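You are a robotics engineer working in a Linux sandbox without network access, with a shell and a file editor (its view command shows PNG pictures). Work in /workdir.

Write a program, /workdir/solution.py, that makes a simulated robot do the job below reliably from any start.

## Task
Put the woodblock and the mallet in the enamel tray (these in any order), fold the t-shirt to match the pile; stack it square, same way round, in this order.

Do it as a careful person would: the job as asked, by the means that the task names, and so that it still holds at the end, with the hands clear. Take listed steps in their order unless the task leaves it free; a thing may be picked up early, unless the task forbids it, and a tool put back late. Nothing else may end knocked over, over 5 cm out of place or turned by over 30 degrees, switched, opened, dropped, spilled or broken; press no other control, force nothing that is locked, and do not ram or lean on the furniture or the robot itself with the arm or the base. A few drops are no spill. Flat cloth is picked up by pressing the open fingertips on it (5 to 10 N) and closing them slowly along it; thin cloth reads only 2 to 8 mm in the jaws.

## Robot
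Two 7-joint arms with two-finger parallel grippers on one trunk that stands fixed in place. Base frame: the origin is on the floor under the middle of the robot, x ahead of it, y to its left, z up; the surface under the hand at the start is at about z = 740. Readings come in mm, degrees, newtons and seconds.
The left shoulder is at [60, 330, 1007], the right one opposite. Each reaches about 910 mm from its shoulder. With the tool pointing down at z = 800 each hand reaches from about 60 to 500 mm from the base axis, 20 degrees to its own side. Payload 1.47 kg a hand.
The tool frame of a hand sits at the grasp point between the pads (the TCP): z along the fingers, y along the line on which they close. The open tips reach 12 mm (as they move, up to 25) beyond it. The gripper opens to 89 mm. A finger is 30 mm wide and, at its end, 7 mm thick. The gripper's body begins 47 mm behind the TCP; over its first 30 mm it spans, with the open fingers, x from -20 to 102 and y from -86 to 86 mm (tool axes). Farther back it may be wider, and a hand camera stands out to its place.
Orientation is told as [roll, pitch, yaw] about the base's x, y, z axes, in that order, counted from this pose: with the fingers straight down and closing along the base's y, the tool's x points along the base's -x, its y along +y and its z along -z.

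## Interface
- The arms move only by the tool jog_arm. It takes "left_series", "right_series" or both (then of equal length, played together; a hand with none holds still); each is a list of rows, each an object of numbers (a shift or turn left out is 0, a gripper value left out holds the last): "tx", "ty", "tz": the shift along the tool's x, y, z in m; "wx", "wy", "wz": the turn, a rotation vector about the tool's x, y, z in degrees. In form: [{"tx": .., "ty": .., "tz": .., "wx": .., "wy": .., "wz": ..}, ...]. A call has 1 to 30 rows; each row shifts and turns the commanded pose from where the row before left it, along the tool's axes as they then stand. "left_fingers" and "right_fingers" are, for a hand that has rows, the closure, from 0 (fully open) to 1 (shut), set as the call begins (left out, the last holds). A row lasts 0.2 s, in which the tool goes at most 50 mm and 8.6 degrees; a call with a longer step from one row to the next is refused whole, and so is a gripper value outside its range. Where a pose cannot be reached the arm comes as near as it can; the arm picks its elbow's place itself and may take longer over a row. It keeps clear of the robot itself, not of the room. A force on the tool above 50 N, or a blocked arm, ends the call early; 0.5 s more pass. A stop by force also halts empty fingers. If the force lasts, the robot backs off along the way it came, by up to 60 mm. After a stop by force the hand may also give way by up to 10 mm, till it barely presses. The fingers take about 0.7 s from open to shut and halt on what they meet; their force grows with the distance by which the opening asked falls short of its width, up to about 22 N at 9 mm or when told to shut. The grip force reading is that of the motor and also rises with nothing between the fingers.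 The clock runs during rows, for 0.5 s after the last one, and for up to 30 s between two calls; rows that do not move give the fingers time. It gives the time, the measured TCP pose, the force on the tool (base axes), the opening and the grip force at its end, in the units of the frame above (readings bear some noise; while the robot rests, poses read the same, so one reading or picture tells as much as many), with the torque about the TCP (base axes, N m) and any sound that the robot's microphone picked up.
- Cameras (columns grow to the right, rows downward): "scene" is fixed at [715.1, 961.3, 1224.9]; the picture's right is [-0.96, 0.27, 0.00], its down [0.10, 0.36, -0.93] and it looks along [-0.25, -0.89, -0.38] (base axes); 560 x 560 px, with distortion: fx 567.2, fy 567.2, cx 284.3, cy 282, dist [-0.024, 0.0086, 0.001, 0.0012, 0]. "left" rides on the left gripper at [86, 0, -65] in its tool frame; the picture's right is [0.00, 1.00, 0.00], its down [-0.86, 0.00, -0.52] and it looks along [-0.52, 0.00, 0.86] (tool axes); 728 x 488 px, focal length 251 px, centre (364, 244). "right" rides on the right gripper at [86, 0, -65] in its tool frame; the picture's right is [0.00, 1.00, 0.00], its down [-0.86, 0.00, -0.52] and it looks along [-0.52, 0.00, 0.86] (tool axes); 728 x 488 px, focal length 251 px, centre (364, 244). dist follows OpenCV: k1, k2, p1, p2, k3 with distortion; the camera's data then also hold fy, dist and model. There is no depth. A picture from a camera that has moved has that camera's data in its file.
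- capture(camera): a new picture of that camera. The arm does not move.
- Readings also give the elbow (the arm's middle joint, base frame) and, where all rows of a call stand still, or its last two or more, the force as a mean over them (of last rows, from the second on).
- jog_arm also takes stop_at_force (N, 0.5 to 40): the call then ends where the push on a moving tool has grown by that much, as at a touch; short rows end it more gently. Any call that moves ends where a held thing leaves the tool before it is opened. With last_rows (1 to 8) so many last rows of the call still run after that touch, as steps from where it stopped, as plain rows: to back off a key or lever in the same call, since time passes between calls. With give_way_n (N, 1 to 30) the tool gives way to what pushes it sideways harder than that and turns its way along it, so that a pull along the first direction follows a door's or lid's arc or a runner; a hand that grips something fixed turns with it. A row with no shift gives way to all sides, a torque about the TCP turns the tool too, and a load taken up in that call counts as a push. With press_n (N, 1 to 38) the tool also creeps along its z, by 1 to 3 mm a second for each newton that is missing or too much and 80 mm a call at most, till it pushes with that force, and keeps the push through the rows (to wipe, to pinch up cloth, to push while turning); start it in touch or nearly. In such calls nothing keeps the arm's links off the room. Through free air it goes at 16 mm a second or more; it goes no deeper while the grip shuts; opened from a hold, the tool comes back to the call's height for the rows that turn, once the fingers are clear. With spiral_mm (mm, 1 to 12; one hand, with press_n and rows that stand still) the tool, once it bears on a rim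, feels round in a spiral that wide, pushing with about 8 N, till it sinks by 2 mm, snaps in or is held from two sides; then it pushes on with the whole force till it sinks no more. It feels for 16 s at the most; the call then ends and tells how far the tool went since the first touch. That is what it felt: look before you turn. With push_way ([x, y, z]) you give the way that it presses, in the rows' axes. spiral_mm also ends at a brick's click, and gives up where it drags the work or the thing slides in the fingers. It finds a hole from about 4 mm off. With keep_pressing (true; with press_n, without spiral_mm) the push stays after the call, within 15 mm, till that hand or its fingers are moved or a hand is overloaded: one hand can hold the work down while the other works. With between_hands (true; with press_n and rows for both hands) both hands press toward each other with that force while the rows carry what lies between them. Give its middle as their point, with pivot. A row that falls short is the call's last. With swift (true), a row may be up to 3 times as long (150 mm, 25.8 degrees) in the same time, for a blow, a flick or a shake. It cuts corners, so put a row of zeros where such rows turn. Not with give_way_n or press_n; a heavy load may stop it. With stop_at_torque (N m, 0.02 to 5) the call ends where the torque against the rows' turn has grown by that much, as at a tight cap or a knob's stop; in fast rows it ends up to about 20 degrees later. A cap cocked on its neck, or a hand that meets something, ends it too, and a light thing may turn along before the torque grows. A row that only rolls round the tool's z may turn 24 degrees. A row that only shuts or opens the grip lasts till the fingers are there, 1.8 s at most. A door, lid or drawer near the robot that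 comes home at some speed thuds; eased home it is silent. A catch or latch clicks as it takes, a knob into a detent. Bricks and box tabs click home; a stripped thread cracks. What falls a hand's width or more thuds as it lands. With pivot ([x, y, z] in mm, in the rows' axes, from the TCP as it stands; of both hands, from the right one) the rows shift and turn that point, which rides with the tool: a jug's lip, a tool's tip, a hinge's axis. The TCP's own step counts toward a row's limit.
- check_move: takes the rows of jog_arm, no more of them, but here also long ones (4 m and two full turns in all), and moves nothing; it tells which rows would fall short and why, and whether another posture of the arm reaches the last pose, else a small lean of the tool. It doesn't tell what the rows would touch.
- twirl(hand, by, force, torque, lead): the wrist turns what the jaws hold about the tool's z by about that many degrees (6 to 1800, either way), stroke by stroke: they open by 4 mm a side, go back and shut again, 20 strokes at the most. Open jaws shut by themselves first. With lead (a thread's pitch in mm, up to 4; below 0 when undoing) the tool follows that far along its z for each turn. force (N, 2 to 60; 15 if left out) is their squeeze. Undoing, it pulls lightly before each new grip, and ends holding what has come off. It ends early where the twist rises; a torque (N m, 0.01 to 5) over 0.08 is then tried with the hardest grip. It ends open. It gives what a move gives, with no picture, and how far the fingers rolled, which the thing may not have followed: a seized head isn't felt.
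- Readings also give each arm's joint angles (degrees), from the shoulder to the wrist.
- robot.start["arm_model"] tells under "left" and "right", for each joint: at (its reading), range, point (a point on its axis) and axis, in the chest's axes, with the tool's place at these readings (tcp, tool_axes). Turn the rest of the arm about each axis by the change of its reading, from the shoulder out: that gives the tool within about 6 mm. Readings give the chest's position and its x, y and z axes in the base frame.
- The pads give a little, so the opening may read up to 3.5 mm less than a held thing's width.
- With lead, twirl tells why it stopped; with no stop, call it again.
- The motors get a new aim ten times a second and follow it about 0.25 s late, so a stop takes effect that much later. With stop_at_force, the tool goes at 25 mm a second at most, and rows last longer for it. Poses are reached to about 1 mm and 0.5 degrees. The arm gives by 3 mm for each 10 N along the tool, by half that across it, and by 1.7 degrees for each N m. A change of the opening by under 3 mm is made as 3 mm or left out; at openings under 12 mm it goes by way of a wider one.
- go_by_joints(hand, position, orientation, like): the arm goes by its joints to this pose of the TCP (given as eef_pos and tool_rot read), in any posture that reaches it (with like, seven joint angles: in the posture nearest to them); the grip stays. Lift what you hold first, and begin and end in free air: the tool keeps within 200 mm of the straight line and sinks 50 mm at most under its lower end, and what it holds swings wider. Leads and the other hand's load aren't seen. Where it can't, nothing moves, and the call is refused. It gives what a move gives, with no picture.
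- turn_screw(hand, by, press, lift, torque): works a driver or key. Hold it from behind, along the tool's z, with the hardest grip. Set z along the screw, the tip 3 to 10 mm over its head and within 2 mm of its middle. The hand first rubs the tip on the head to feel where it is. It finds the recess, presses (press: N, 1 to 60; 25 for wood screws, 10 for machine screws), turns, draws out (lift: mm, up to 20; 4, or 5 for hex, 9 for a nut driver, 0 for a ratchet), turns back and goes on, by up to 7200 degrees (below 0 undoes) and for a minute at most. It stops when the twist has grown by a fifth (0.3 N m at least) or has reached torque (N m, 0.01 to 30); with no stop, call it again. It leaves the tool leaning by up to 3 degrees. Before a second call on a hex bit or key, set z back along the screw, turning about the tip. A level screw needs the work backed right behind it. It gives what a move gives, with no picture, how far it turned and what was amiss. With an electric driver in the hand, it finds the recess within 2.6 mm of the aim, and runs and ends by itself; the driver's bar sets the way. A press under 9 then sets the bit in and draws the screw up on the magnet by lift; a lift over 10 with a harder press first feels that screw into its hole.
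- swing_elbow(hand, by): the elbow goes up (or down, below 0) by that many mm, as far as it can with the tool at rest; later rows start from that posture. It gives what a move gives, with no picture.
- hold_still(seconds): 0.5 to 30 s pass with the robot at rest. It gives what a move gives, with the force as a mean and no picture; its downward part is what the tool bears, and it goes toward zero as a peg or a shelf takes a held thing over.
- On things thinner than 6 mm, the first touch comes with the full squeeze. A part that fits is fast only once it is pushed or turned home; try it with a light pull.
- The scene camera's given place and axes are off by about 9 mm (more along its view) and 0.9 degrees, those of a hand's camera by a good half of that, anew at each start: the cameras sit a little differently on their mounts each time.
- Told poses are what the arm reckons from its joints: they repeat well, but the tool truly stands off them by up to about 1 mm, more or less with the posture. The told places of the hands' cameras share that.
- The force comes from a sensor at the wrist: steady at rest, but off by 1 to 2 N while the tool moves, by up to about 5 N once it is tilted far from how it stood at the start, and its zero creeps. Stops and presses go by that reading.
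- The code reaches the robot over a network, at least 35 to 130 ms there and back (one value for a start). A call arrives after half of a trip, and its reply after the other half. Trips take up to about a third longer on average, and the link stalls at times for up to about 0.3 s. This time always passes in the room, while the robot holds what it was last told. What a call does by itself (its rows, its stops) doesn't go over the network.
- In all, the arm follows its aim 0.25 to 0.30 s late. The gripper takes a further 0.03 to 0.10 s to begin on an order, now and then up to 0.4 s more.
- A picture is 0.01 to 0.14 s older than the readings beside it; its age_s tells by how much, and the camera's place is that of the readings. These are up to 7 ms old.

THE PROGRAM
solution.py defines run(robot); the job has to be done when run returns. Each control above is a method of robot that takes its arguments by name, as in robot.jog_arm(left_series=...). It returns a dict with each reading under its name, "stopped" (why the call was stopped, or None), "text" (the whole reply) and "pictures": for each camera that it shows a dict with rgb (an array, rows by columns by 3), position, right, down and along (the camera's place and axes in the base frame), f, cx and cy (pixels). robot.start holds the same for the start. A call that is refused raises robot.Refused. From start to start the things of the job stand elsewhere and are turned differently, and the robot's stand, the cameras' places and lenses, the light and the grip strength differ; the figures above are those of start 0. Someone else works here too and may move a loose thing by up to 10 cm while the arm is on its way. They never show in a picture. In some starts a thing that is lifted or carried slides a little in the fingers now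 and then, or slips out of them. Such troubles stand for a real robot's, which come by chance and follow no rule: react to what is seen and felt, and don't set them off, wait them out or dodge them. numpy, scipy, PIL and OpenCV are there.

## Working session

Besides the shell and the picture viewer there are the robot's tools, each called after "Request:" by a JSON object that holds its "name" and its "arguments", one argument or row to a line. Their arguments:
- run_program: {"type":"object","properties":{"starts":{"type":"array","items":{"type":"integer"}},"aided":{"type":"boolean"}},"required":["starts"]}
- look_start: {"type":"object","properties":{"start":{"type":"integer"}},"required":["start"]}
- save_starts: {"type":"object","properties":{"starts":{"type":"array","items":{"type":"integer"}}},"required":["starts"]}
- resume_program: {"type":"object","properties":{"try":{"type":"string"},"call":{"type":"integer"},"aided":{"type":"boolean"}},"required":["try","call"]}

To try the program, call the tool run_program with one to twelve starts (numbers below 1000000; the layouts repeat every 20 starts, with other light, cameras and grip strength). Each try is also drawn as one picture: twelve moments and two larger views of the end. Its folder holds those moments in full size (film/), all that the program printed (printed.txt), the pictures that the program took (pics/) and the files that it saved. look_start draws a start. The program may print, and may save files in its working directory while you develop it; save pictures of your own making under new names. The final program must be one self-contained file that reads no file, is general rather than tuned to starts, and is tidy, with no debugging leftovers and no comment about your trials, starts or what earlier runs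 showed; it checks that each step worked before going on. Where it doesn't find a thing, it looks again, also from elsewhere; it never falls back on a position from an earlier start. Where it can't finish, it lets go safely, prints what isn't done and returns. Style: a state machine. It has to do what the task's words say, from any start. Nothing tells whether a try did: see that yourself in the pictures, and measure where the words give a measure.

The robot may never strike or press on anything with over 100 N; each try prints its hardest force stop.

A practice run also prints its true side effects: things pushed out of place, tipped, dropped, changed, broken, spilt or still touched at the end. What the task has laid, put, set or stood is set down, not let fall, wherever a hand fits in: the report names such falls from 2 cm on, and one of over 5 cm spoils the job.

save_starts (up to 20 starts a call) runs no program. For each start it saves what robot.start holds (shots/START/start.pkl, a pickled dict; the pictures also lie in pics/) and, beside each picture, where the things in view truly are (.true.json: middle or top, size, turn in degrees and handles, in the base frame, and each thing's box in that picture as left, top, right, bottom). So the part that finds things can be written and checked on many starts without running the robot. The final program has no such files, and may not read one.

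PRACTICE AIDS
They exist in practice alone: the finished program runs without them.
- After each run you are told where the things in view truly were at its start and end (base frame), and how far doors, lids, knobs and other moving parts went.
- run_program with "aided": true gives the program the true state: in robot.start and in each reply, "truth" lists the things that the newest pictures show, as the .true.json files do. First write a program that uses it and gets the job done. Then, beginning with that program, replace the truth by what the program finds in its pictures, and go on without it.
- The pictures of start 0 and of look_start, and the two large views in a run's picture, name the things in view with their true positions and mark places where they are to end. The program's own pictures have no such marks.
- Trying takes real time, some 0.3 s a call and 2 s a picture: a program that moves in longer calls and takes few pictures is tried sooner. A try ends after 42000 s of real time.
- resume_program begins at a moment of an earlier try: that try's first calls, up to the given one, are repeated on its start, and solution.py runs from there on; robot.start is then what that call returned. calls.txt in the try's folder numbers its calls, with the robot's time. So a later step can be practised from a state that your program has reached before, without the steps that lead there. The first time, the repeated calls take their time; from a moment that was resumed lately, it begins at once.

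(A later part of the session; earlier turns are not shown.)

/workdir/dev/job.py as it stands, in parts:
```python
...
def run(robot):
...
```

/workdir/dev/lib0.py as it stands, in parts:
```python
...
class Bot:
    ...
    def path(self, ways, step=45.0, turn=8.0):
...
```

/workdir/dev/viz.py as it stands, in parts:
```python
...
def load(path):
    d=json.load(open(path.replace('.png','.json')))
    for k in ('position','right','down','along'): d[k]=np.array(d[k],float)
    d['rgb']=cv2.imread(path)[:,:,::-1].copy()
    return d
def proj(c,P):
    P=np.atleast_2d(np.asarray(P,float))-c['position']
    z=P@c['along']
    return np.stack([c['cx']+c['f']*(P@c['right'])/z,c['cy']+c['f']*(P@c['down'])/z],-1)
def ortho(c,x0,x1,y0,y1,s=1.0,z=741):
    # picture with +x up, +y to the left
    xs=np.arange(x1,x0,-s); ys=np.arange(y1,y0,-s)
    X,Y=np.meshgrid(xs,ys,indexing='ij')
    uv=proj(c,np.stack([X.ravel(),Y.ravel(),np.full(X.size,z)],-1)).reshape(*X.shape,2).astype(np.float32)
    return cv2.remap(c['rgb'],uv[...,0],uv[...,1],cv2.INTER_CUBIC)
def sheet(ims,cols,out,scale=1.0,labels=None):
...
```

Request:
{"name": "run_program", "arguments": {
  "starts": [22,33,34,36,37,39,46,51,35,38,44,50],
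  "aided": true
}}

```text
start 22: the program ran to its end; ended at 294 s after 176 calls; force stops 0; side effects: none; picture: runs/009_start22/film.png
truly, at the start (base frame, mm): woodblock middle [330.0, 213.0, 765.0], turned 137.0 degrees; tray top [445.0, 386.0, 744.0], turned -93.0 degrees; mallet middle [609.0, 206.0, 760.0], turned 58.0 degrees; yellow t-shirt middle [488.0, -43.0, 771.0], its own corners (two of the hem, then the upper outer ends) [[565.0, -36.0, 741.0], [493.0, -46.0, 741.0], [437.0, 58.0, 741.0], [542.0, -118.0, 741.0]], the middle of its top edge [403.0, -19.0, 745.0], 21% lying open; folded yellow t-shirt middle [428.0, -379.0, 771.0], turned -79.0 degrees; folded yellow t-shirt middle [438.0, -367.0, 750.0], turned -82.0 degrees; enamel tray middle [445.0, 386.0, 752.0], turned -93.0 degrees
truly, at the end (base frame, mm): woodblock middle [401.0, 424.0, 769.0], turned 86.0 degrees; tray top [445.0, 386.0, 744.0], turned -93.0 degrees; mallet middle [443.0, 357.0, 764.0], turned 87.0 degrees; yellow t-shirt middle [399.0, -350.0, 788.0], its own corners (two of the hem, then the upper outer ends) [[361.0, -234.0, 754.0], [401.0, -262.0, 770.0], [402.0, -402.0, 795.0], [362.0, -306.0, 799.0]], the middle of its top edge [536.0, -363.0, 783.0], 35% lying open; folded yellow t-shirt middle [428.0, -379.0, 771.0], turned -79.0 degrees; folded yellow t-shirt middle [438.0, -367.0, 750.0], turned -82.0 degrees; enamel tray middle [445.0, 386.0, 752.0], turned -93.0 degrees; washing tub middle [753.0, -348.0, 782.0], turned -89.0 degrees

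start 33: the program ran to its end; ended at 295 s after 177 calls; force stops 0; side effects: none; picture: runs/009_start33/film.png
truly, at the start (base frame, mm): woodblock middle [380.0, 238.0, 765.0], turned -31.0 degrees; tray top [473.0, 481.0, 744.0], turned -78.0 degrees; mallet middle [495.0, 261.0, 760.0], turned 168.0 degrees; yellow t-shirt middle [488.0, 7.0, 771.0], its own corners (two of the hem, then the upper outer ends) [[565.0, 14.0, 741.0], [493.0, 4.0, 741.0], [437.0, 108.0, 741.0], [542.0, -68.0, 741.0]], the middle of its top edge [403.0, 31.0, 745.0], 21% lying open; folded yellow t-shirt middle [441.0, -363.0, 771.0], turned -94.0 degrees; folded yellow t-shirt middle [451.0, -364.0, 750.0], turned -97.0 degrees; enamel tray middle [473.0, 481.0, 752.0], turned -78.0 degrees
truly, at the end (base frame, mm): woodblock middle [424.0, 508.0, 769.0], turned -78.0 degrees; tray top [473.0, 481.0, 744.0], turned -78.0 degrees; mallet middle [481.0, 452.0, 764.0], turned 102.0 degrees; yellow t-shirt middle [405.0, -351.0, 799.0], its own corners (two of the hem, then the upper outer ends) [[468.0, -325.0, 783.0], [391.0, -323.0, 783.0], [394.0, -421.0, 783.0], [405.0, -280.0, 812.0]], the middle of its top edge [541.0, -358.0, 783.0], 30% lying open; folded yellow t-shirt middle [441.0, -363.0, 771.0], turned -94.0 degrees; folded yellow t-shirt middle [451.0, -364.0, 750.0], turned -97.0 degrees; enamel tray middle [473.0, 481.0, 752.0], turned -78.0 degrees; washing tub middle [743.0, -370.0, 782.0], turned -94.0 degrees

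start 34: the program ran to its end; ended at 278 s after 175 calls; force stops 0; side effects: none; picture: runs/009_start34/film.png
truly, at the start (base frame, mm): woodblock middle [394.0, 182.0, 765.0], turned 77.0 degrees; tray top [515.0, 370.0, 744.0], turned -96.0 degrees; mallet middle [651.0, 172.0, 760.0], turned 153.0 degrees; yellow t-shirt middle [538.0, -93.0, 771.0], its own corners (two of the hem, then the upper outer ends) [[615.0, -86.0, 741.0], [543.0, -96.0, 741.0], [487.0, 8.0, 741.0], [592.0, -168.0, 741.0]], the middle of its top edge [453.0, -69.0, 745.0], 21% lying open; enamel tray middle [515.0, 370.0, 752.0], turned -96.0 degrees; folded yellow t-shirt middle [490.0, -419.0, 771.0], turned -85.0 degrees; folded yellow t-shirt middle [502.0, -412.0, 750.0], turned -88.0 degrees
truly, at the end (base frame, mm): woodblock middle [474.0, 411.0, 769.0], turned 84.0 degrees; tray top [515.0, 370.0, 744.0], turned -96.0 degrees; mallet middle [511.0, 340.0, 764.0], turned 83.0 degrees; yellow t-shirt middle [476.0, -428.0, 795.0], its own corners (two of the hem, then the upper outer ends) [[544.0, -381.0, 790.0], [532.0, -489.0, 800.0], [494.0, -445.0, 792.0], [481.0, -391.0, 791.0]], the middle of its top edge [592.0, -420.0, 783.0], 28% lying open; folded yellow t-shirt middle [490.0, -419.0, 771.0], turned -85.0 degrees; folded yellow t-shirt middle [502.0, -412.0, 750.0], turned -88.0 degrees; enamel tray middle [515.0, 370.0, 752.0], turned -96.0 degrees

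start 36: the program ran to its end; ended at 293 s after 174 calls; force stops 0; side effects: none; picture: runs/009_start36/film.png
truly, at the start (base frame, mm): woodblock middle [327.0, 297.0, 765.0], turned 53.0 degrees; tray top [483.0, 523.0, 744.0], turned -75.0 degrees; mallet middle [524.0, 305.0, 760.0], turned -22.0 degrees; yellow t-shirt middle [488.0, 57.0, 771.0], its own corners (two of the hem, then the upper outer ends) [[565.0, 64.0, 741.0], [493.0, 54.0, 741.0], [437.0, 158.0, 741.0], [542.0, -18.0, 741.0]], the middle of its top edge [403.0, 81.0, 745.0], 21% lying open; folded yellow t-shirt middle [393.0, -286.0, 771.0], turned -87.0 degrees; folded yellow t-shirt middle [404.0, -281.0, 750.0], turned -90.0 degrees; washing tub middle [743.0, -316.0, 782.0], turned -88.0 degrees
truly, at the end (base frame, mm): woodblock middle [431.0, 546.0, 769.0], turned 104.0 degrees; tray top [483.0, 523.0, 744.0], turned -75.0 degrees; mallet middle [489.0, 492.0, 764.0], turned -76.0 degrees; yellow t-shirt middle [379.0, -290.0, 797.0], its own corners (two of the hem, then the upper outer ends) [[427.0, -274.0, 795.0], [435.0, -319.0, 791.0], [375.0, -319.0, 795.0], [362.0, -247.0, 790.0]], the middle of its top edge [499.0, -283.0, 783.0], 27% lying open; folded yellow t-shirt middle [393.0, -286.0, 771.0], turned -87.0 degrees; folded yellow t-shirt middle [404.0, -281.0, 750.0], turned -90.0 degrees; enamel tray middle [483.0, 523.0, 752.0], turned -75.0 degrees

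start 37: the program ran to its end; ended at 301 s after 176 calls; force stops 0; side effects: none; picture: runs/009_start37/film.png
truly, at the start (base frame, mm): woodblock middle [343.0, 292.0, 765.0], turned -105.0 degrees; tray top [413.0, 461.0, 744.0], turned -95.0 degrees; mallet middle [493.0, 292.0, 760.0], turned 103.0 degrees; yellow t-shirt middle [488.0, 7.0, 771.0], its own corners (two of the hem, then the upper outer ends) [[565.0, 14.0, 741.0], [493.0, 4.0, 741.0], [437.0, 108.0, 741.0], [542.0, -68.0, 741.0]], the middle of its top edge [403.0, 31.0, 745.0], 21% lying open; folded yellow t-shirt middle [427.0, -373.0, 771.0], turned -74.0 degrees; folded yellow t-shirt middle [436.0, -361.0, 750.0], turned -76.0 degrees; enamel tray middle [413.0, 461.0, 752.0], turned -95.0 degrees
truly, at the end (base frame, mm): woodblock middle [370.0, 502.0, 769.0], turned -96.0 degrees; tray top [413.0, 461.0, 744.0], turned -95.0 degrees; mallet middle [409.0, 431.0, 764.0], turned 84.0 degrees; yellow t-shirt middle [392.0, -335.0, 784.0], its own corners (two of the hem, then the upper outer ends) [[392.0, -227.0, 751.0], [407.0, -240.0, 757.0], [400.0, -396.0, 800.0], [335.0, -254.0, 750.0]], the middle of its top edge [528.0, -344.0, 783.0], 34% lying open; folded yellow t-shirt middle [427.0, -373.0, 771.0], turned -74.0 degrees; folded yellow t-shirt middle [436.0, -361.0, 750.0], turned -76.0 degrees; enamel tray middle [413.0, 461.0, 752.0], turned -95.0 degrees; washing tub middle [754.0, -340.0, 782.0], turned -103.0 degrees

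start 39: the program ran to its end; ended at 287 s after 175 calls; force stops 0; side effects: none; picture: runs/009_start39/film.png
truly, at the start (base frame, mm): woodblock middle [346.0, 256.0, 765.0], turned 174.0 degrees; tray top [480.0, 433.0, 744.0], turned -89.0 degrees; mallet middle [563.0, 204.0, 760.0], turned -157.0 degrees; yellow t-shirt middle [488.0, -43.0, 771.0], its own corners (two of the hem, then the upper outer ends) [[565.0, -36.0, 741.0], [493.0, -46.0, 741.0], [437.0, 58.0, 741.0], [542.0, -118.0, 741.0]], the middle of its top edge [403.0, -19.0, 745.0], 21% lying open; enamel tray middle [480.0, 433.0, 752.0], turned -89.0 degrees; folded yellow t-shirt middle [447.0, -411.0, 771.0], turned -103.0 degrees; folded yellow t-shirt middle [457.0, -412.0, 750.0], turned -106.0 degrees
truly, at the end (base frame, mm): woodblock middle [434.0, 466.0, 769.0], turned 92.0 degrees; tray top [480.0, 433.0, 744.0], turned -89.0 degrees; mallet middle [481.0, 403.0, 764.0], turned -88.0 degrees; yellow t-shirt middle [432.0, -409.0, 794.0], its own corners (two of the hem, then the upper outer ends) [[521.0, -385.0, 789.0], [481.0, -483.0, 794.0], [443.0, -434.0, 796.0], [423.0, -342.0, 790.0]], the middle of its top edge [546.0, -431.0, 783.0], 29% lying open; folded yellow t-shirt middle [447.0, -411.0, 771.0], turned -103.0 degrees; folded yellow t-shirt middle [457.0, -412.0, 750.0], turned -106.0 degrees; enamel tray middle [480.0, 433.0, 752.0], turned -89.0 degrees

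start 46: the program ran to its end; ended at 334 s after 194 calls; force stops 0; side effects: none; picture: runs/009_start46/film.png
truly, at the start (base frame, mm): woodblock middle [327.0, 285.0, 765.0], turned -99.0 degrees; tray top [376.0, 508.0, 744.0], turned -83.0 degrees; mallet middle [545.0, 320.0, 760.0], turned -128.0 degrees; yellow t-shirt middle [438.0, 57.0, 771.0], its own corners (two of the hem, then the upper outer ends) [[515.0, 64.0, 741.0], [443.0, 54.0, 741.0], [387.0, 158.0, 741.0], [492.0, -18.0, 741.0]], the middle of its top edge [353.0, 81.0, 745.0], 21% lying open; folded yellow t-shirt middle [400.0, -361.0, 771.0], turned -91.0 degrees; folded yellow t-shirt middle [410.0, -359.0, 750.0], turned -93.0 degrees; enamel tray middle [376.0, 508.0, 752.0], turned -83.0 degrees; washing tub middle [750.0, -315.0, 782.0], turned -74.0 degrees
truly, at the end (base frame, mm): woodblock middle [325.0, 536.0, 769.0], turned -82.0 degrees; tray top [376.0, 508.0, 744.0], turned -83.0 degrees; mallet middle [376.0, 476.0, 764.0], turned -84.0 degrees; yellow t-shirt middle [377.0, -321.0, 787.0], its own corners (two of the hem, then the upper outer ends) [[381.0, -231.0, 757.0], [414.0, -232.0, 765.0], [388.0, -379.0, 785.0], [342.0, -273.0, 786.0]], the middle of its top edge [491.0, -365.0, 783.0], 33% lying open; folded yellow t-shirt middle [400.0, -361.0, 771.0], turned -91.0 degrees; folded yellow t-shirt middle [410.0, -359.0, 750.0], turned -93.0 degrees; enamel tray middle [376.0, 508.0, 752.0], turned -83.0 degrees

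start 51: the program ran to its end; ended at 326 s after 199 calls; force stops 0; side effects: none; picture: runs/009_start51/film.png
truly, at the start (base frame, mm): woodblock middle [283.0, 291.0, 765.0], turned 140.0 degrees; tray top [458.0, 485.0, 744.0], turned -93.0 degrees; mallet middle [419.0, 262.0, 760.0], turned -37.0 degrees; yellow t-shirt middle [438.0, 57.0, 771.0], its own corners (two of the hem, then the upper outer ends) [[515.0, 64.0, 741.0], [443.0, 54.0, 741.0], [387.0, 158.0, 741.0], [492.0, -18.0, 741.0]], the middle of its top edge [353.0, 81.0, 745.0], 21% lying open; enamel tray middle [458.0, 485.0, 752.0], turned -93.0 degrees; folded yellow t-shirt middle [397.0, -268.0, 771.0], turned -92.0 degrees; folded yellow t-shirt middle [407.0, -267.0, 750.0], turned -95.0 degrees; washing tub middle [706.0, -275.0, 782.0], turned -100.0 degrees
truly, at the end (base frame, mm): woodblock middle [412.0, 525.0, 769.0], turned 86.0 degrees; mallet middle [454.0, 455.0, 764.0], turned -94.0 degrees; yellow t-shirt middle [385.0, -266.0, 796.0], its own corners (two of the hem, then the upper outer ends) [[444.0, -249.0, 789.0], [408.0, -313.0, 797.0], [408.0, -302.0, 795.0], [404.0, -243.0, 798.0]], the middle of its top edge [498.0, -268.0, 783.0], 27% lying open; folded yellow t-shirt middle [397.0, -268.0, 771.0], turned -92.0 degrees; folded yellow t-shirt middle [407.0, -267.0, 750.0], turned -95.0 degrees; enamel tray middle [458.0, 484.0, 752.0], turned -93.0 degrees; washing tub middle [706.0, -275.0, 782.0], turned -100.0 degrees

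start 35: the program ran to its end; ended at 301 s after 175 calls; force stops 0; side effects: none; picture: runs/009_start35/film.png
truly, at the start (base frame, mm): woodblock middle [320.0, 288.0, 765.0], turned 24.0 degrees; tray top [451.0, 459.0, 744.0], turned -76.0 degrees; mallet middle [486.0, 243.0, 760.0], turned 136.0 degrees; yellow t-shirt middle [492.0, 33.0, 771.0], its own corners (two of the hem, then the upper outer ends) [[415.0, 26.0, 741.0], [487.0, 36.0, 741.0], [543.0, -68.0, 741.0], [438.0, 109.0, 741.0]], the middle of its top edge [577.0, 9.0, 745.0], 20% lying open; folded yellow t-shirt middle [426.0, -361.0, 771.0], turned -67.0 degrees; folded yellow t-shirt middle [433.0, -354.0, 750.0], turned -70.0 degrees; enamel tray middle [451.0, 459.0, 752.0], turned -76.0 degrees
truly, at the end (base frame, mm): woodblock middle [398.0, 481.0, 769.0], turned 104.0 degrees; tray top [451.0, 459.0, 744.0], turned -76.0 degrees; mallet middle [459.0, 429.0, 764.0], turned 103.0 degrees; yellow t-shirt middle [408.0, -368.0, 799.0], its own corners (two of the hem, then the upper outer ends) [[438.0, -339.0, 793.0], [442.0, -370.0, 791.0], [449.0, -367.0, 796.0], [368.0, -329.0, 807.0]], the middle of its top edge [511.0, -309.0, 783.0], 28% lying open; folded yellow t-shirt middle [426.0, -361.0, 771.0], turned -67.0 degrees; folded yellow t-shirt middle [433.0, -354.0, 750.0], turned -70.0 degrees; enamel tray middle [451.0, 459.0, 752.0], turned -76.0 degrees; washing tub middle [763.0, -301.0, 782.0], turned -118.0 degrees

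start 38: the program ran to its end; ended at 307 s after 178 calls; force stops 0; side effects: none; picture: runs/009_start38/film.png
truly, at the start (base frame, mm): woodblock middle [328.0, 335.0, 765.0], turned 148.0 degrees; tray top [432.0, 548.0, 744.0], turned -93.0 degrees; mallet middle [478.0, 352.0, 760.0], turned -111.0 degrees; yellow t-shirt middle [442.0, 83.0, 771.0], its own corners (two of the hem, then the upper outer ends) [[365.0, 76.0, 741.0], [437.0, 86.0, 741.0], [493.0, -18.0, 741.0], [388.0, 159.0, 741.0]], the middle of its top edge [527.0, 59.0, 745.0], 20% lying open; folded yellow t-shirt middle [421.0, -269.0, 771.0], turned -79.0 degrees; folded yellow t-shirt middle [431.0, -257.0, 750.0], turned -81.0 degrees; washing tub middle [730.0, -289.0, 782.0], turned -82.0 degrees
truly, at the end (base frame, mm): woodblock middle [387.0, 586.0, 769.0], turned 86.0 degrees; mallet middle [426.0, 518.0, 764.0], turned -93.0 degrees; yellow t-shirt middle [384.0, -226.0, 785.0], its own corners (two of the hem, then the upper outer ends) [[325.0, -85.0, 748.0], [425.0, -131.0, 753.0], [382.0, -375.0, 781.0], [327.0, -144.0, 766.0]], the middle of its top edge [520.0, -244.0, 783.0], 35% lying open; folded yellow t-shirt middle [421.0, -269.0, 771.0], turned -79.0 degrees; folded yellow t-shirt middle [431.0, -257.0, 750.0], turned -81.0 degrees; enamel tray middle [432.0, 548.0, 752.0], turned -93.0 degrees

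start 44: the program ran to its end; ended at 298 s after 167 calls; force stops 0; side effects: none; picture: runs/009_start44/film.png
truly, at the start (base frame, mm): woodblock middle [441.0, 156.0, 765.0], turned -122.0 degrees; tray top [479.0, 340.0, 744.0], turned -73.0 degrees; mallet middle [636.0, 159.0, 760.0], turned 67.0 degrees; yellow t-shirt middle [542.0, -67.0, 771.0], its own corners (two of the hem, then the upper outer ends) [[465.0, -74.0, 741.0], [537.0, -64.0, 741.0], [593.0, -168.0, 741.0], [488.0, 9.0, 741.0]], the middle of its top edge [627.0, -91.0, 745.0], 20% lying open; enamel tray middle [479.0, 340.0, 752.0], turned -73.0 degrees; folded yellow t-shirt middle [489.0, -463.0, 771.0], turned -94.0 degrees; folded yellow t-shirt middle [499.0, -463.0, 750.0], turned -96.0 degrees
truly, at the end (base frame, mm): woodblock middle [428.0, 364.0, 769.0], turned -74.0 degrees; tray top [479.0, 340.0, 744.0], turned -73.0 degrees; mallet middle [489.0, 314.0, 764.0], turned 109.0 degrees; yellow t-shirt middle [470.0, -461.0, 796.0], its own corners (two of the hem, then the upper outer ends) [[534.0, -431.0, 794.0], [504.0, -488.0, 795.0], [475.0, -463.0, 793.0], [458.0, -398.0, 798.0]], the middle of its top edge [587.0, -466.0, 783.0], 31% lying open; folded yellow t-shirt middle [489.0, -463.0, 771.0], turned -94.0 degrees; folded yellow t-shirt middle [499.0, -463.0, 750.0], turned -96.0 degrees; enamel tray middle [479.0, 340.0, 752.0], turned -73.0 degrees; washing tub middle [807.0, -396.0, 782.0], turned -81.0 degrees

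start 50: the program ran to its end; ended at 295 s after 178 calls; force stops 0; side effects: none; picture: runs/009_start50/film.png
truly, at the start (base frame, mm): woodblock middle [347.0, 340.0, 765.0], turned 14.0 degrees; tray top [415.0, 513.0, 744.0], turned -96.0 degrees; mallet middle [578.0, 264.0, 760.0], turned -46.0 degrees; yellow t-shirt middle [492.0, 83.0, 771.0], its own corners (two of the hem, then the upper outer ends) [[415.0, 76.0, 741.0], [487.0, 86.0, 741.0], [543.0, -18.0, 741.0], [438.0, 158.0, 741.0]], the middle of its top edge [577.0, 59.0, 745.0], 20% lying open; folded yellow t-shirt middle [438.0, -318.0, 771.0], turned -69.0 degrees; enamel tray middle [415.0, 513.0, 752.0], turned -96.0 degrees; folded yellow t-shirt middle [447.0, -310.0, 750.0], turned -72.0 degrees
truly, at the end (base frame, mm): woodblock middle [372.0, 554.0, 769.0], turned 84.0 degrees; tray top [415.0, 513.0, 744.0], turned -96.0 degrees; mallet middle [410.0, 483.0, 764.0], turned -96.0 degrees; yellow t-shirt middle [414.0, -294.0, 788.0], its own corners (two of the hem, then the upper outer ends) [[396.0, -175.0, 750.0], [464.0, -198.0, 788.0], [434.0, -420.0, 785.0], [364.0, -249.0, 784.0]], the middle of its top edge [542.0, -300.0, 783.0], 35% lying open; folded yellow t-shirt middle [440.0, -318.0, 771.0], turned -69.0 degrees; folded yellow t-shirt middle [448.0, -309.0, 750.0], turned -72.0 degrees; enamel tray middle [415.0, 513.0, 752.0], turned -96.0 degrees
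```

```bash
cd /workdir; cp dev/job.py old/job_009.py; cp dev/vision.py old/vision_009.py; cp dev/motion.py old/motion_009.py
cat > dev/tags.py <<'E'
"""tags.py ROUND starts(comma) tag[:k],tag.. [span= size=]: one row per start; tag 'packet' = hand picture, 's.packet' = scene; k = index (default last)"""
import sys,re,glob,numpy as np,cv2
sys.path.insert(0,'/workdir/dev')
from viz import *
def pics(run):
    out=[]
    for l in open(f'/workdir/runs/{run}/dev.log'):
        m=re.match(r'\s+pic (\d+) (\w+) ?(\w*)',l)
        if m: out.append((int(m[1]),m[2],m[3]))
    return out
def pile(run):
    L=re.findall(r'pile \[\s*(-?\d+)\.\s+(-?\d+)\.\] (-?\d+) .*\[\[(.*?)\], (.*?)\]',open(f'/workdir/runs/{run}/dev.log').read())
    m=L[-1]; c=[float(x) for x in m[3].split(',')]
    return np.array(c[:2]),(float(m[4])+45)%90-45
def tile(run,tag,span,size):
    tag,_,k=tag.partition(':'); k=int(k) if k else -1
    cam,_,t=tag.rpartition('.'); P=pics(run)
    sel=[p for p in P if p[2]==t and (p[1][0]==cam[:1].lower() if cam else p[1]!='scene')]
    try: n,c,_=sel[k]
    except IndexError: return np.zeros((size,size,3),np.uint8),''
    d=load(f'/workdir/runs/{run}/pics/{n:03d}_{c}.png'); lab=f'{run.split("start")[1]}:{n} {t}'
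    if c=='scene':
        prev=[p for p in P if p[0]<n and p[1]!='scene'][-1]; cen=load(f'/workdir/runs/{run}/pics/{prev[0]:03d}_{prev[1]}.png')['position'][:2]
        r=130
        if t in ('over','down','end'): cen=pile(run)[0]; r=90 if t=='over' else 60
        if t in('packet','half','lift3'): r=95
        u,v=proj(d,[*cen,860 if t in('over','lift3') else 790])[0].astype(int); u=np.clip(u,r,560-r); v=np.clip(v,r,560-r)
        im=cv2.resize(d['rgb'][v-r:v+r,u-r:u+r],(size,size),interpolation=cv2.INTER_CUBIC)
    elif cam in ('L','R') or t in ('lift3','over'):
        im=cv2.resize(d['rgb'][:,120:608],(size,size),interpolation=cv2.INTER_AREA)
    else:
        cen=d['position'][:2]; z=750; sp=span
        if t in ('end','aside','pile'): cen,a=pile(run); z=800 if t!='pile' else 780; sp=360
        if t in ('close','packet'): sp=360; z=760
        im=ortho(d,cen[0]-sp/2,cen[0]+sp/2,cen[1]-sp/2,cen[1]+sp/2,sp/size,z)[:size,:size]
        if t in ('end','pile'):
            a=np.radians(a); R=np.array([[np.cos(a),-np.sin(a)],[np.sin(a),np.cos(a)]])
            Q=np.array([[1,1],[1,-1],[-1,-1],[-1,1]])*(114.5,94.5)@R.T
            im=np.ascontiguousarray(im); cv2.polylines(im,[np.round(size/2-Q[:,::-1]*size/sp).astype(np.int32)],True,(0,90,160),1)
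    return np.clip(im*(215/np.percentile(im,99)),0,255).astype(np.uint8),lab
if __name__=='__main__':
    o=dict(a.split('=') for a in sys.argv if '=' in a); tags=sys.argv[3].split(',')
    T=[tile(f'{sys.argv[1]}_start{s}',t,int(o.get('span',520)),int(o.get('size',260))) for s in sys.argv[2].split(',') for t in tags]
    sheet([t[0] for t in T],int(o.get('cols',len(tags))),'/tmp/seq.png',labels=[t[1] for t in T])
E
for s in 22 33 34 36 37 39 46 51 35 38 44 50; do echo "$s $(head -1 runs/009_start$s/dev.log | tr -d "'{} ") $(grep -E '^==|MISHAP' runs/009_start$s/dev.log | sed -E 's/== //; s/check_/c/; s/fold_//' | tail -n +7 | tr '\n' ' ') $(tail -30 runs/009_start$s/dev.log | grep -oE '^\[ *[0-9]+' | tail -1)"; done; python3 dev/tags.py 009 22,33,36,46,35,44 sides:0,sides:1,sides:-1,s.sides,packet:0,close,end
```

```text
22 layout2side:S1,sweep:12,to:35,up:0,Cw:38,T:E,slack:0 ctools put_away ctools choose_lane inspect open_by_tips inspect lay_by_hem hem csides sleeve csides sleeve csides half cpacket turn_round cpacket stack cstack  [ 5530
33 layout13side:S1,sweep:12,to:24,up:14,Cw:38,T:T,slack:3.5 choose_lane inspect open_by_tips inspect lay_by_hem hem csides sleeve csides sleeve csides half MISHAP no cloth in the fingers csides half cpacket turn_round cpacket stack cstack  [ 5647
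34 layout14side:b,sweep:0,to:35,up:0,Cw:38,T:T,slack:3.5 choose_lane inspect open_by_tips inspect lay_by_hem inspect sleeve csides corner csides sleeve csides corner csides half cpacket turn_round cpacket stack cstack  [ 5582
36 layout16side:S1,sweep:12,to:35,up:0,Cw:38,T:T,slack:3.5,stroke:1 choose_lane inspect open_by_tips inspect lay_by_hem hem csides sleeve csides sleeve csides stroke csides stroke csides half cpacket turn_round cpacket stack cstack  [ 5318
37 layout17side:b,sweep:12,to:35,up:14,Cw:38,T:E,slack:0 choose_lane inspect open_by_tips inspect lay_by_hem inspect sleeve csides corner csides sleeve csides corner csides half cpacket turn_round cpacket stack cstack  [ 5573
39 layout19side:b,sweep:12,to:35,up:0,Cw:32,T:T,slack:3.5 choose_lane inspect open_by_tips inspect lay_by_hem inspect sleeve csides corner csides sleeve csides corner csides half cpacket turn_round cpacket stack cstack  [ 5346
46 layout6side:S1,sweep:12,to:24,up:0,Cw:38,T:E,slack:0,stroke:1 choose_lane inspect open_by_tips inspect lay_by_hem hem csides sleeve csides sleeve csides stroke csides stroke csides half MISHAP no cloth in the fingers csides half cpacket turn_round cpacket stack cstack  [ 5681
51 layout11side:b,sweep:20,to:35,up:14,Cw:38,T:T,slack:3.5 put_away ctools put_away ctools choose_lane inspect open_by_tips inspect lay_by_hem inspect sleeve csides corner csides sleeve csides corner csides half cpacket turn_round cpacket stack cstack  [ 5370
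35 layout15side:S1,sweep:12,to:35,up:14,Cw:38,T:T,slack:3.5,stroke:1 choose_lane inspect open_by_tips inspect lay_by_hem hem csides sleeve csides sleeve csides half MISHAP no cloth in the fingers csides stroke csides half cpacket stack cstack  [ 5711
38 layout18side:b,sweep:0,to:35,up:0,Cw:38,T:E,slack:0 choose_lane inspect open_by_tips inspect lay_by_hem inspect sleeve csides corner csides sleeve csides corner csides half cpacket turn_round cpacket stack cstack  [ 5523
44 layout4side:S1,sweep:12,to:24,up:0,Cw:38,T:T,slack:3.5 choose_lane inspect open_by_tips inspect lay_by_hem hem csides sleeve csides sleeve csides half MISHAP no cloth in the fingers csides half cpacket stack cstack  [ 5662
50 layout10side:b,sweep:12,to:35,up:0,Cw:38,T:E,slack:0 choose_lane inspect open_by_tips inspect lay_by_hem inspect sleeve csides corner csides sleeve csides corner csides half cpacket turn_round cpacket stack cstack  [ 5178Traceback (most recent call last):
  File "/workdir/dev/tags.py", line 43, in <module>
    T=[tile(f'{sys.argv[1]}_start{s}',t,int(o.get('span',520)),int(o.get('size',260))) for s in sys.argv[2].split(',') for t in tags]
       ~~~~^^^^^^^^^^^^^^^^^^^^^^^^^^^^^^^^^^^^^^^^^^^^^^^^^^^^^^^^^^^^^^^^^^^^^^^^^^^
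  File "/workdir/dev/tags.py", line 21, in tile
    d=load(f'/workdir/runs/{run}/pics/{n:03d}_{c}.png'); lab=f'{run.split("start")[1]}:{n} {t}'
  File "/workdir/dev/viz.py", line 3, in load
    d=json.load(open(path.replace('.png','.json')))
                ~~~~^^^^^^^^^^^^^^^^^^^^^^^^^^^^^^
FileNotFoundError: [Errno 2] No such file or directory: '/workdir/runs/009_start22/pics/097_left.json'
```

View /tmp/seq.png

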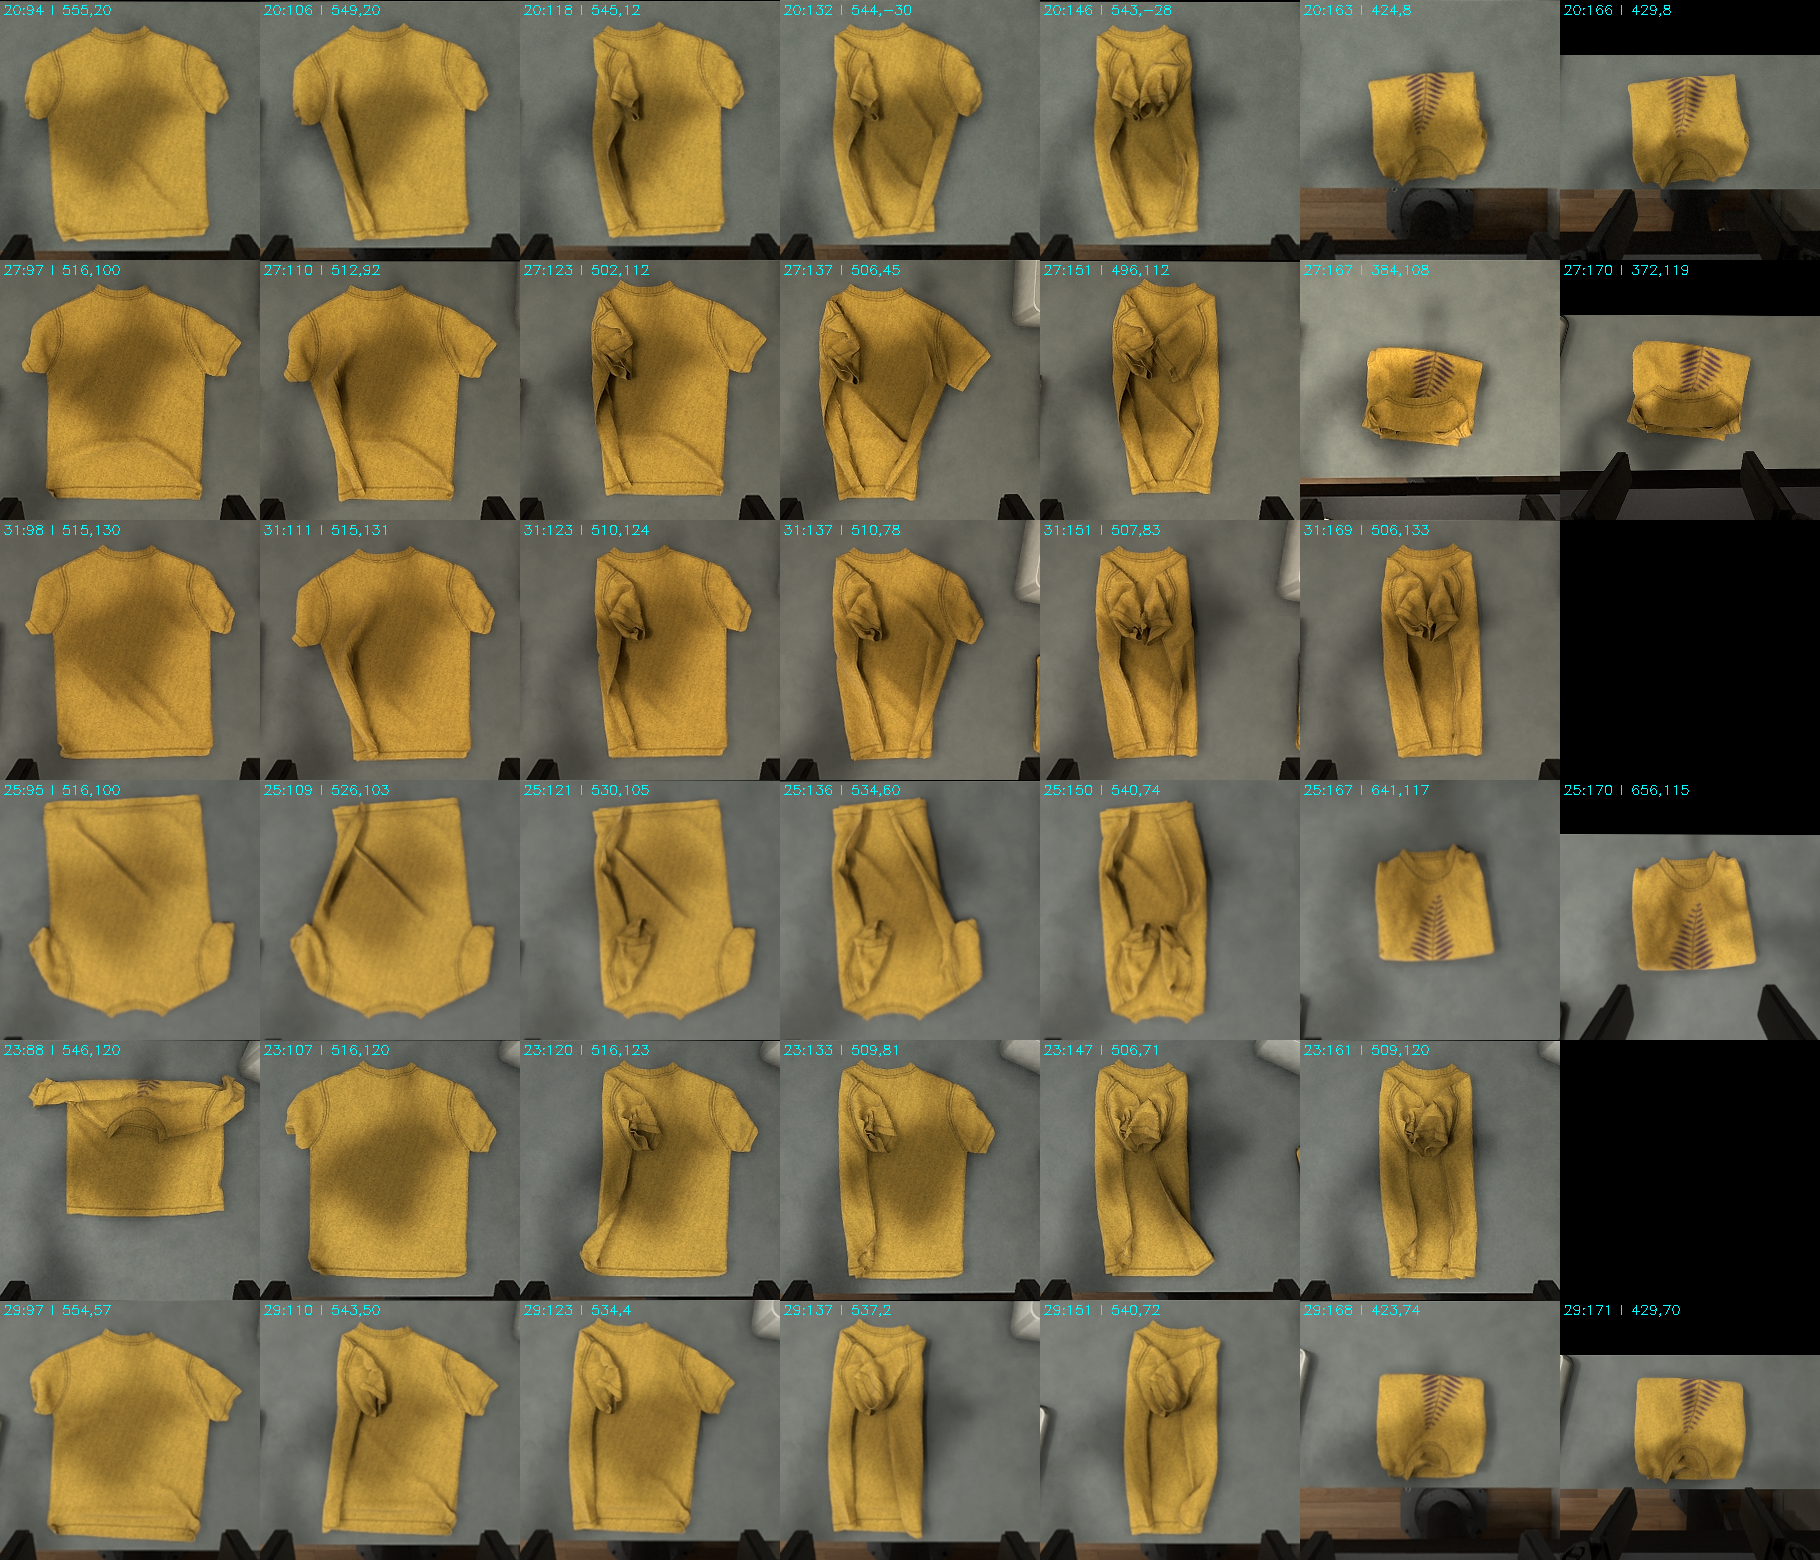

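```bash
cd /workdir; grep -E "pic |REFUSED" runs/009_start22/dev.log | awk '{printf "%s%s ", $2, substr($3,1,1)}'; echo; ls runs/009_start22/pics/*.png | sed -E 's/.*\/([0-9]+)_(.).*/\1\2/' | tr '\n' ' '; echo; grep -cE "REFUSED" runs/009_*/dev.log | tr '\n' ' '; grep -hE "REFUSED|SHORT" runs/009_*/dev.log | cut -c1-250 | head -20
```

```text
4l 5r 8l 9r 12l 14l 18s 24l 26l 28l 38l 40l 50l 53r 56l 57s 67r 74l 75s 85s 90s 97l 98s 108l 109s 120l 121s 128s 134l 135s 137l 144l 145s 147l 151r 159s 160r 161l 163s 164r 165l 167s 173r 174s 176r 
000l 000r 000s 005l 006r 010l 011r 015l 018l 023s 030l 033l 035l 048l 051l 064l 068r 072l 073s 086r 094l 095s 108s 114s 122l 123s 134l 135s 147l 148s 156s 162l 163s 165l 173l 174s 176l 180r 189s 190r 191l 193s 194r 195l 197s 203r 204s 206r 
runs/009_start22/dev.log:0 runs/009_start33/dev.log:0 runs/009_start34/dev.log:0 runs/009_start35/dev.log:0 runs/009_start36/dev.log:0 runs/009_start37/dev.log:0 runs/009_start38/dev.log:0 runs/009_start39/dev.log:0 runs/009_start44/dev.log:0 runs/009_start46/dev.log:0 runs/009_start50/dev.log:0 runs/009_start51/dev.log:0 
```

```bash
cd /workdir; head -14 runs/009_start22/calls.txt; wc -l runs/009_start22/calls.txt; python3 - <<'E'
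p='dev/tags.py'; s=open(p).read()
s=s.replace('''    return out
def pile''','''    ns=sorted(int(f.split('/')[-1][:3]) for f in glob.glob(f'/workdir/runs/{run}/pics/*.png') if '/000_' not in f)
    return [(n,c,t) for n,(_,c,t) in zip(ns,out)]
def pile''')
open(p,'w').write(s)
E
python3 dev/tags.py 009 22,33,36,46,35,44 sides:0,sides:1,sides:2,sides:-1,s.sides,close:0,end
```

```text
1 0.8 s jog_arm
2 2.4 s go_by_joints
3 5.3 s go_by_joints
4 5.4 s capture
5 5.5 s capture
6 10.4 s go_by_joints
7 14.6 s go_by_joints
8 14.7 s capture
9 14.8 s capture
10 17.1 s go_by_joints
11 18.8 s go_by_joints
12 18.8 s capture
13 23.2 s go_by_joints
14 23.3 s capture
176 runs/009_start22/calls.txt
```

View /tmp/seq.png

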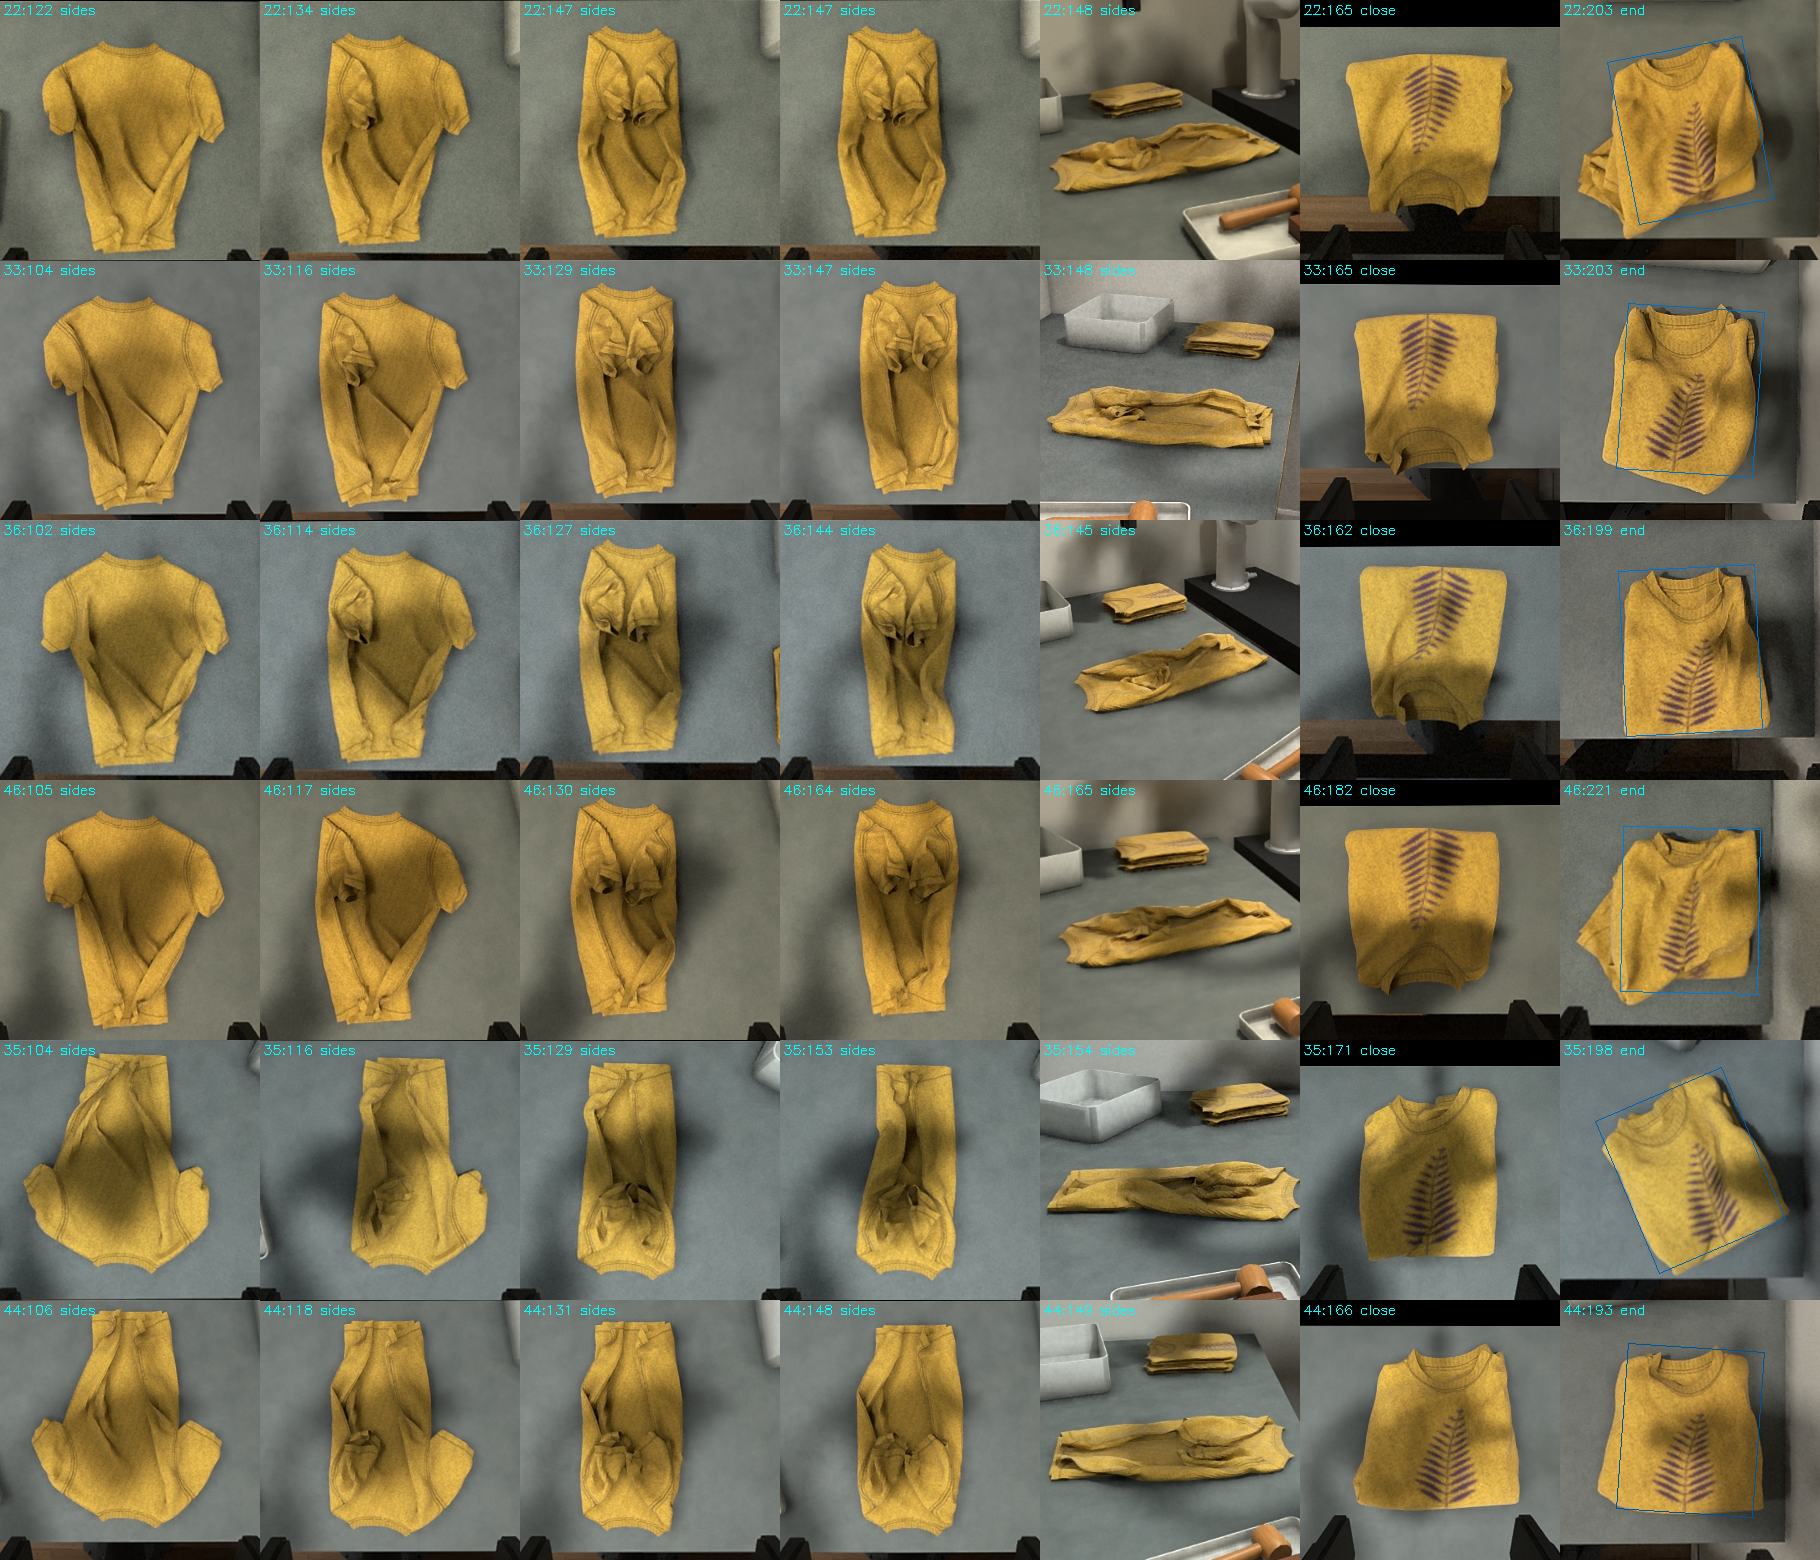

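```bash
cd /workdir; python3 dev/tags.py 009 34,37,39,51,38,50 inspect:-1,sides:0,sides:1,sides:2,sides:-1,close:0,end
```

```text
(no output)
```

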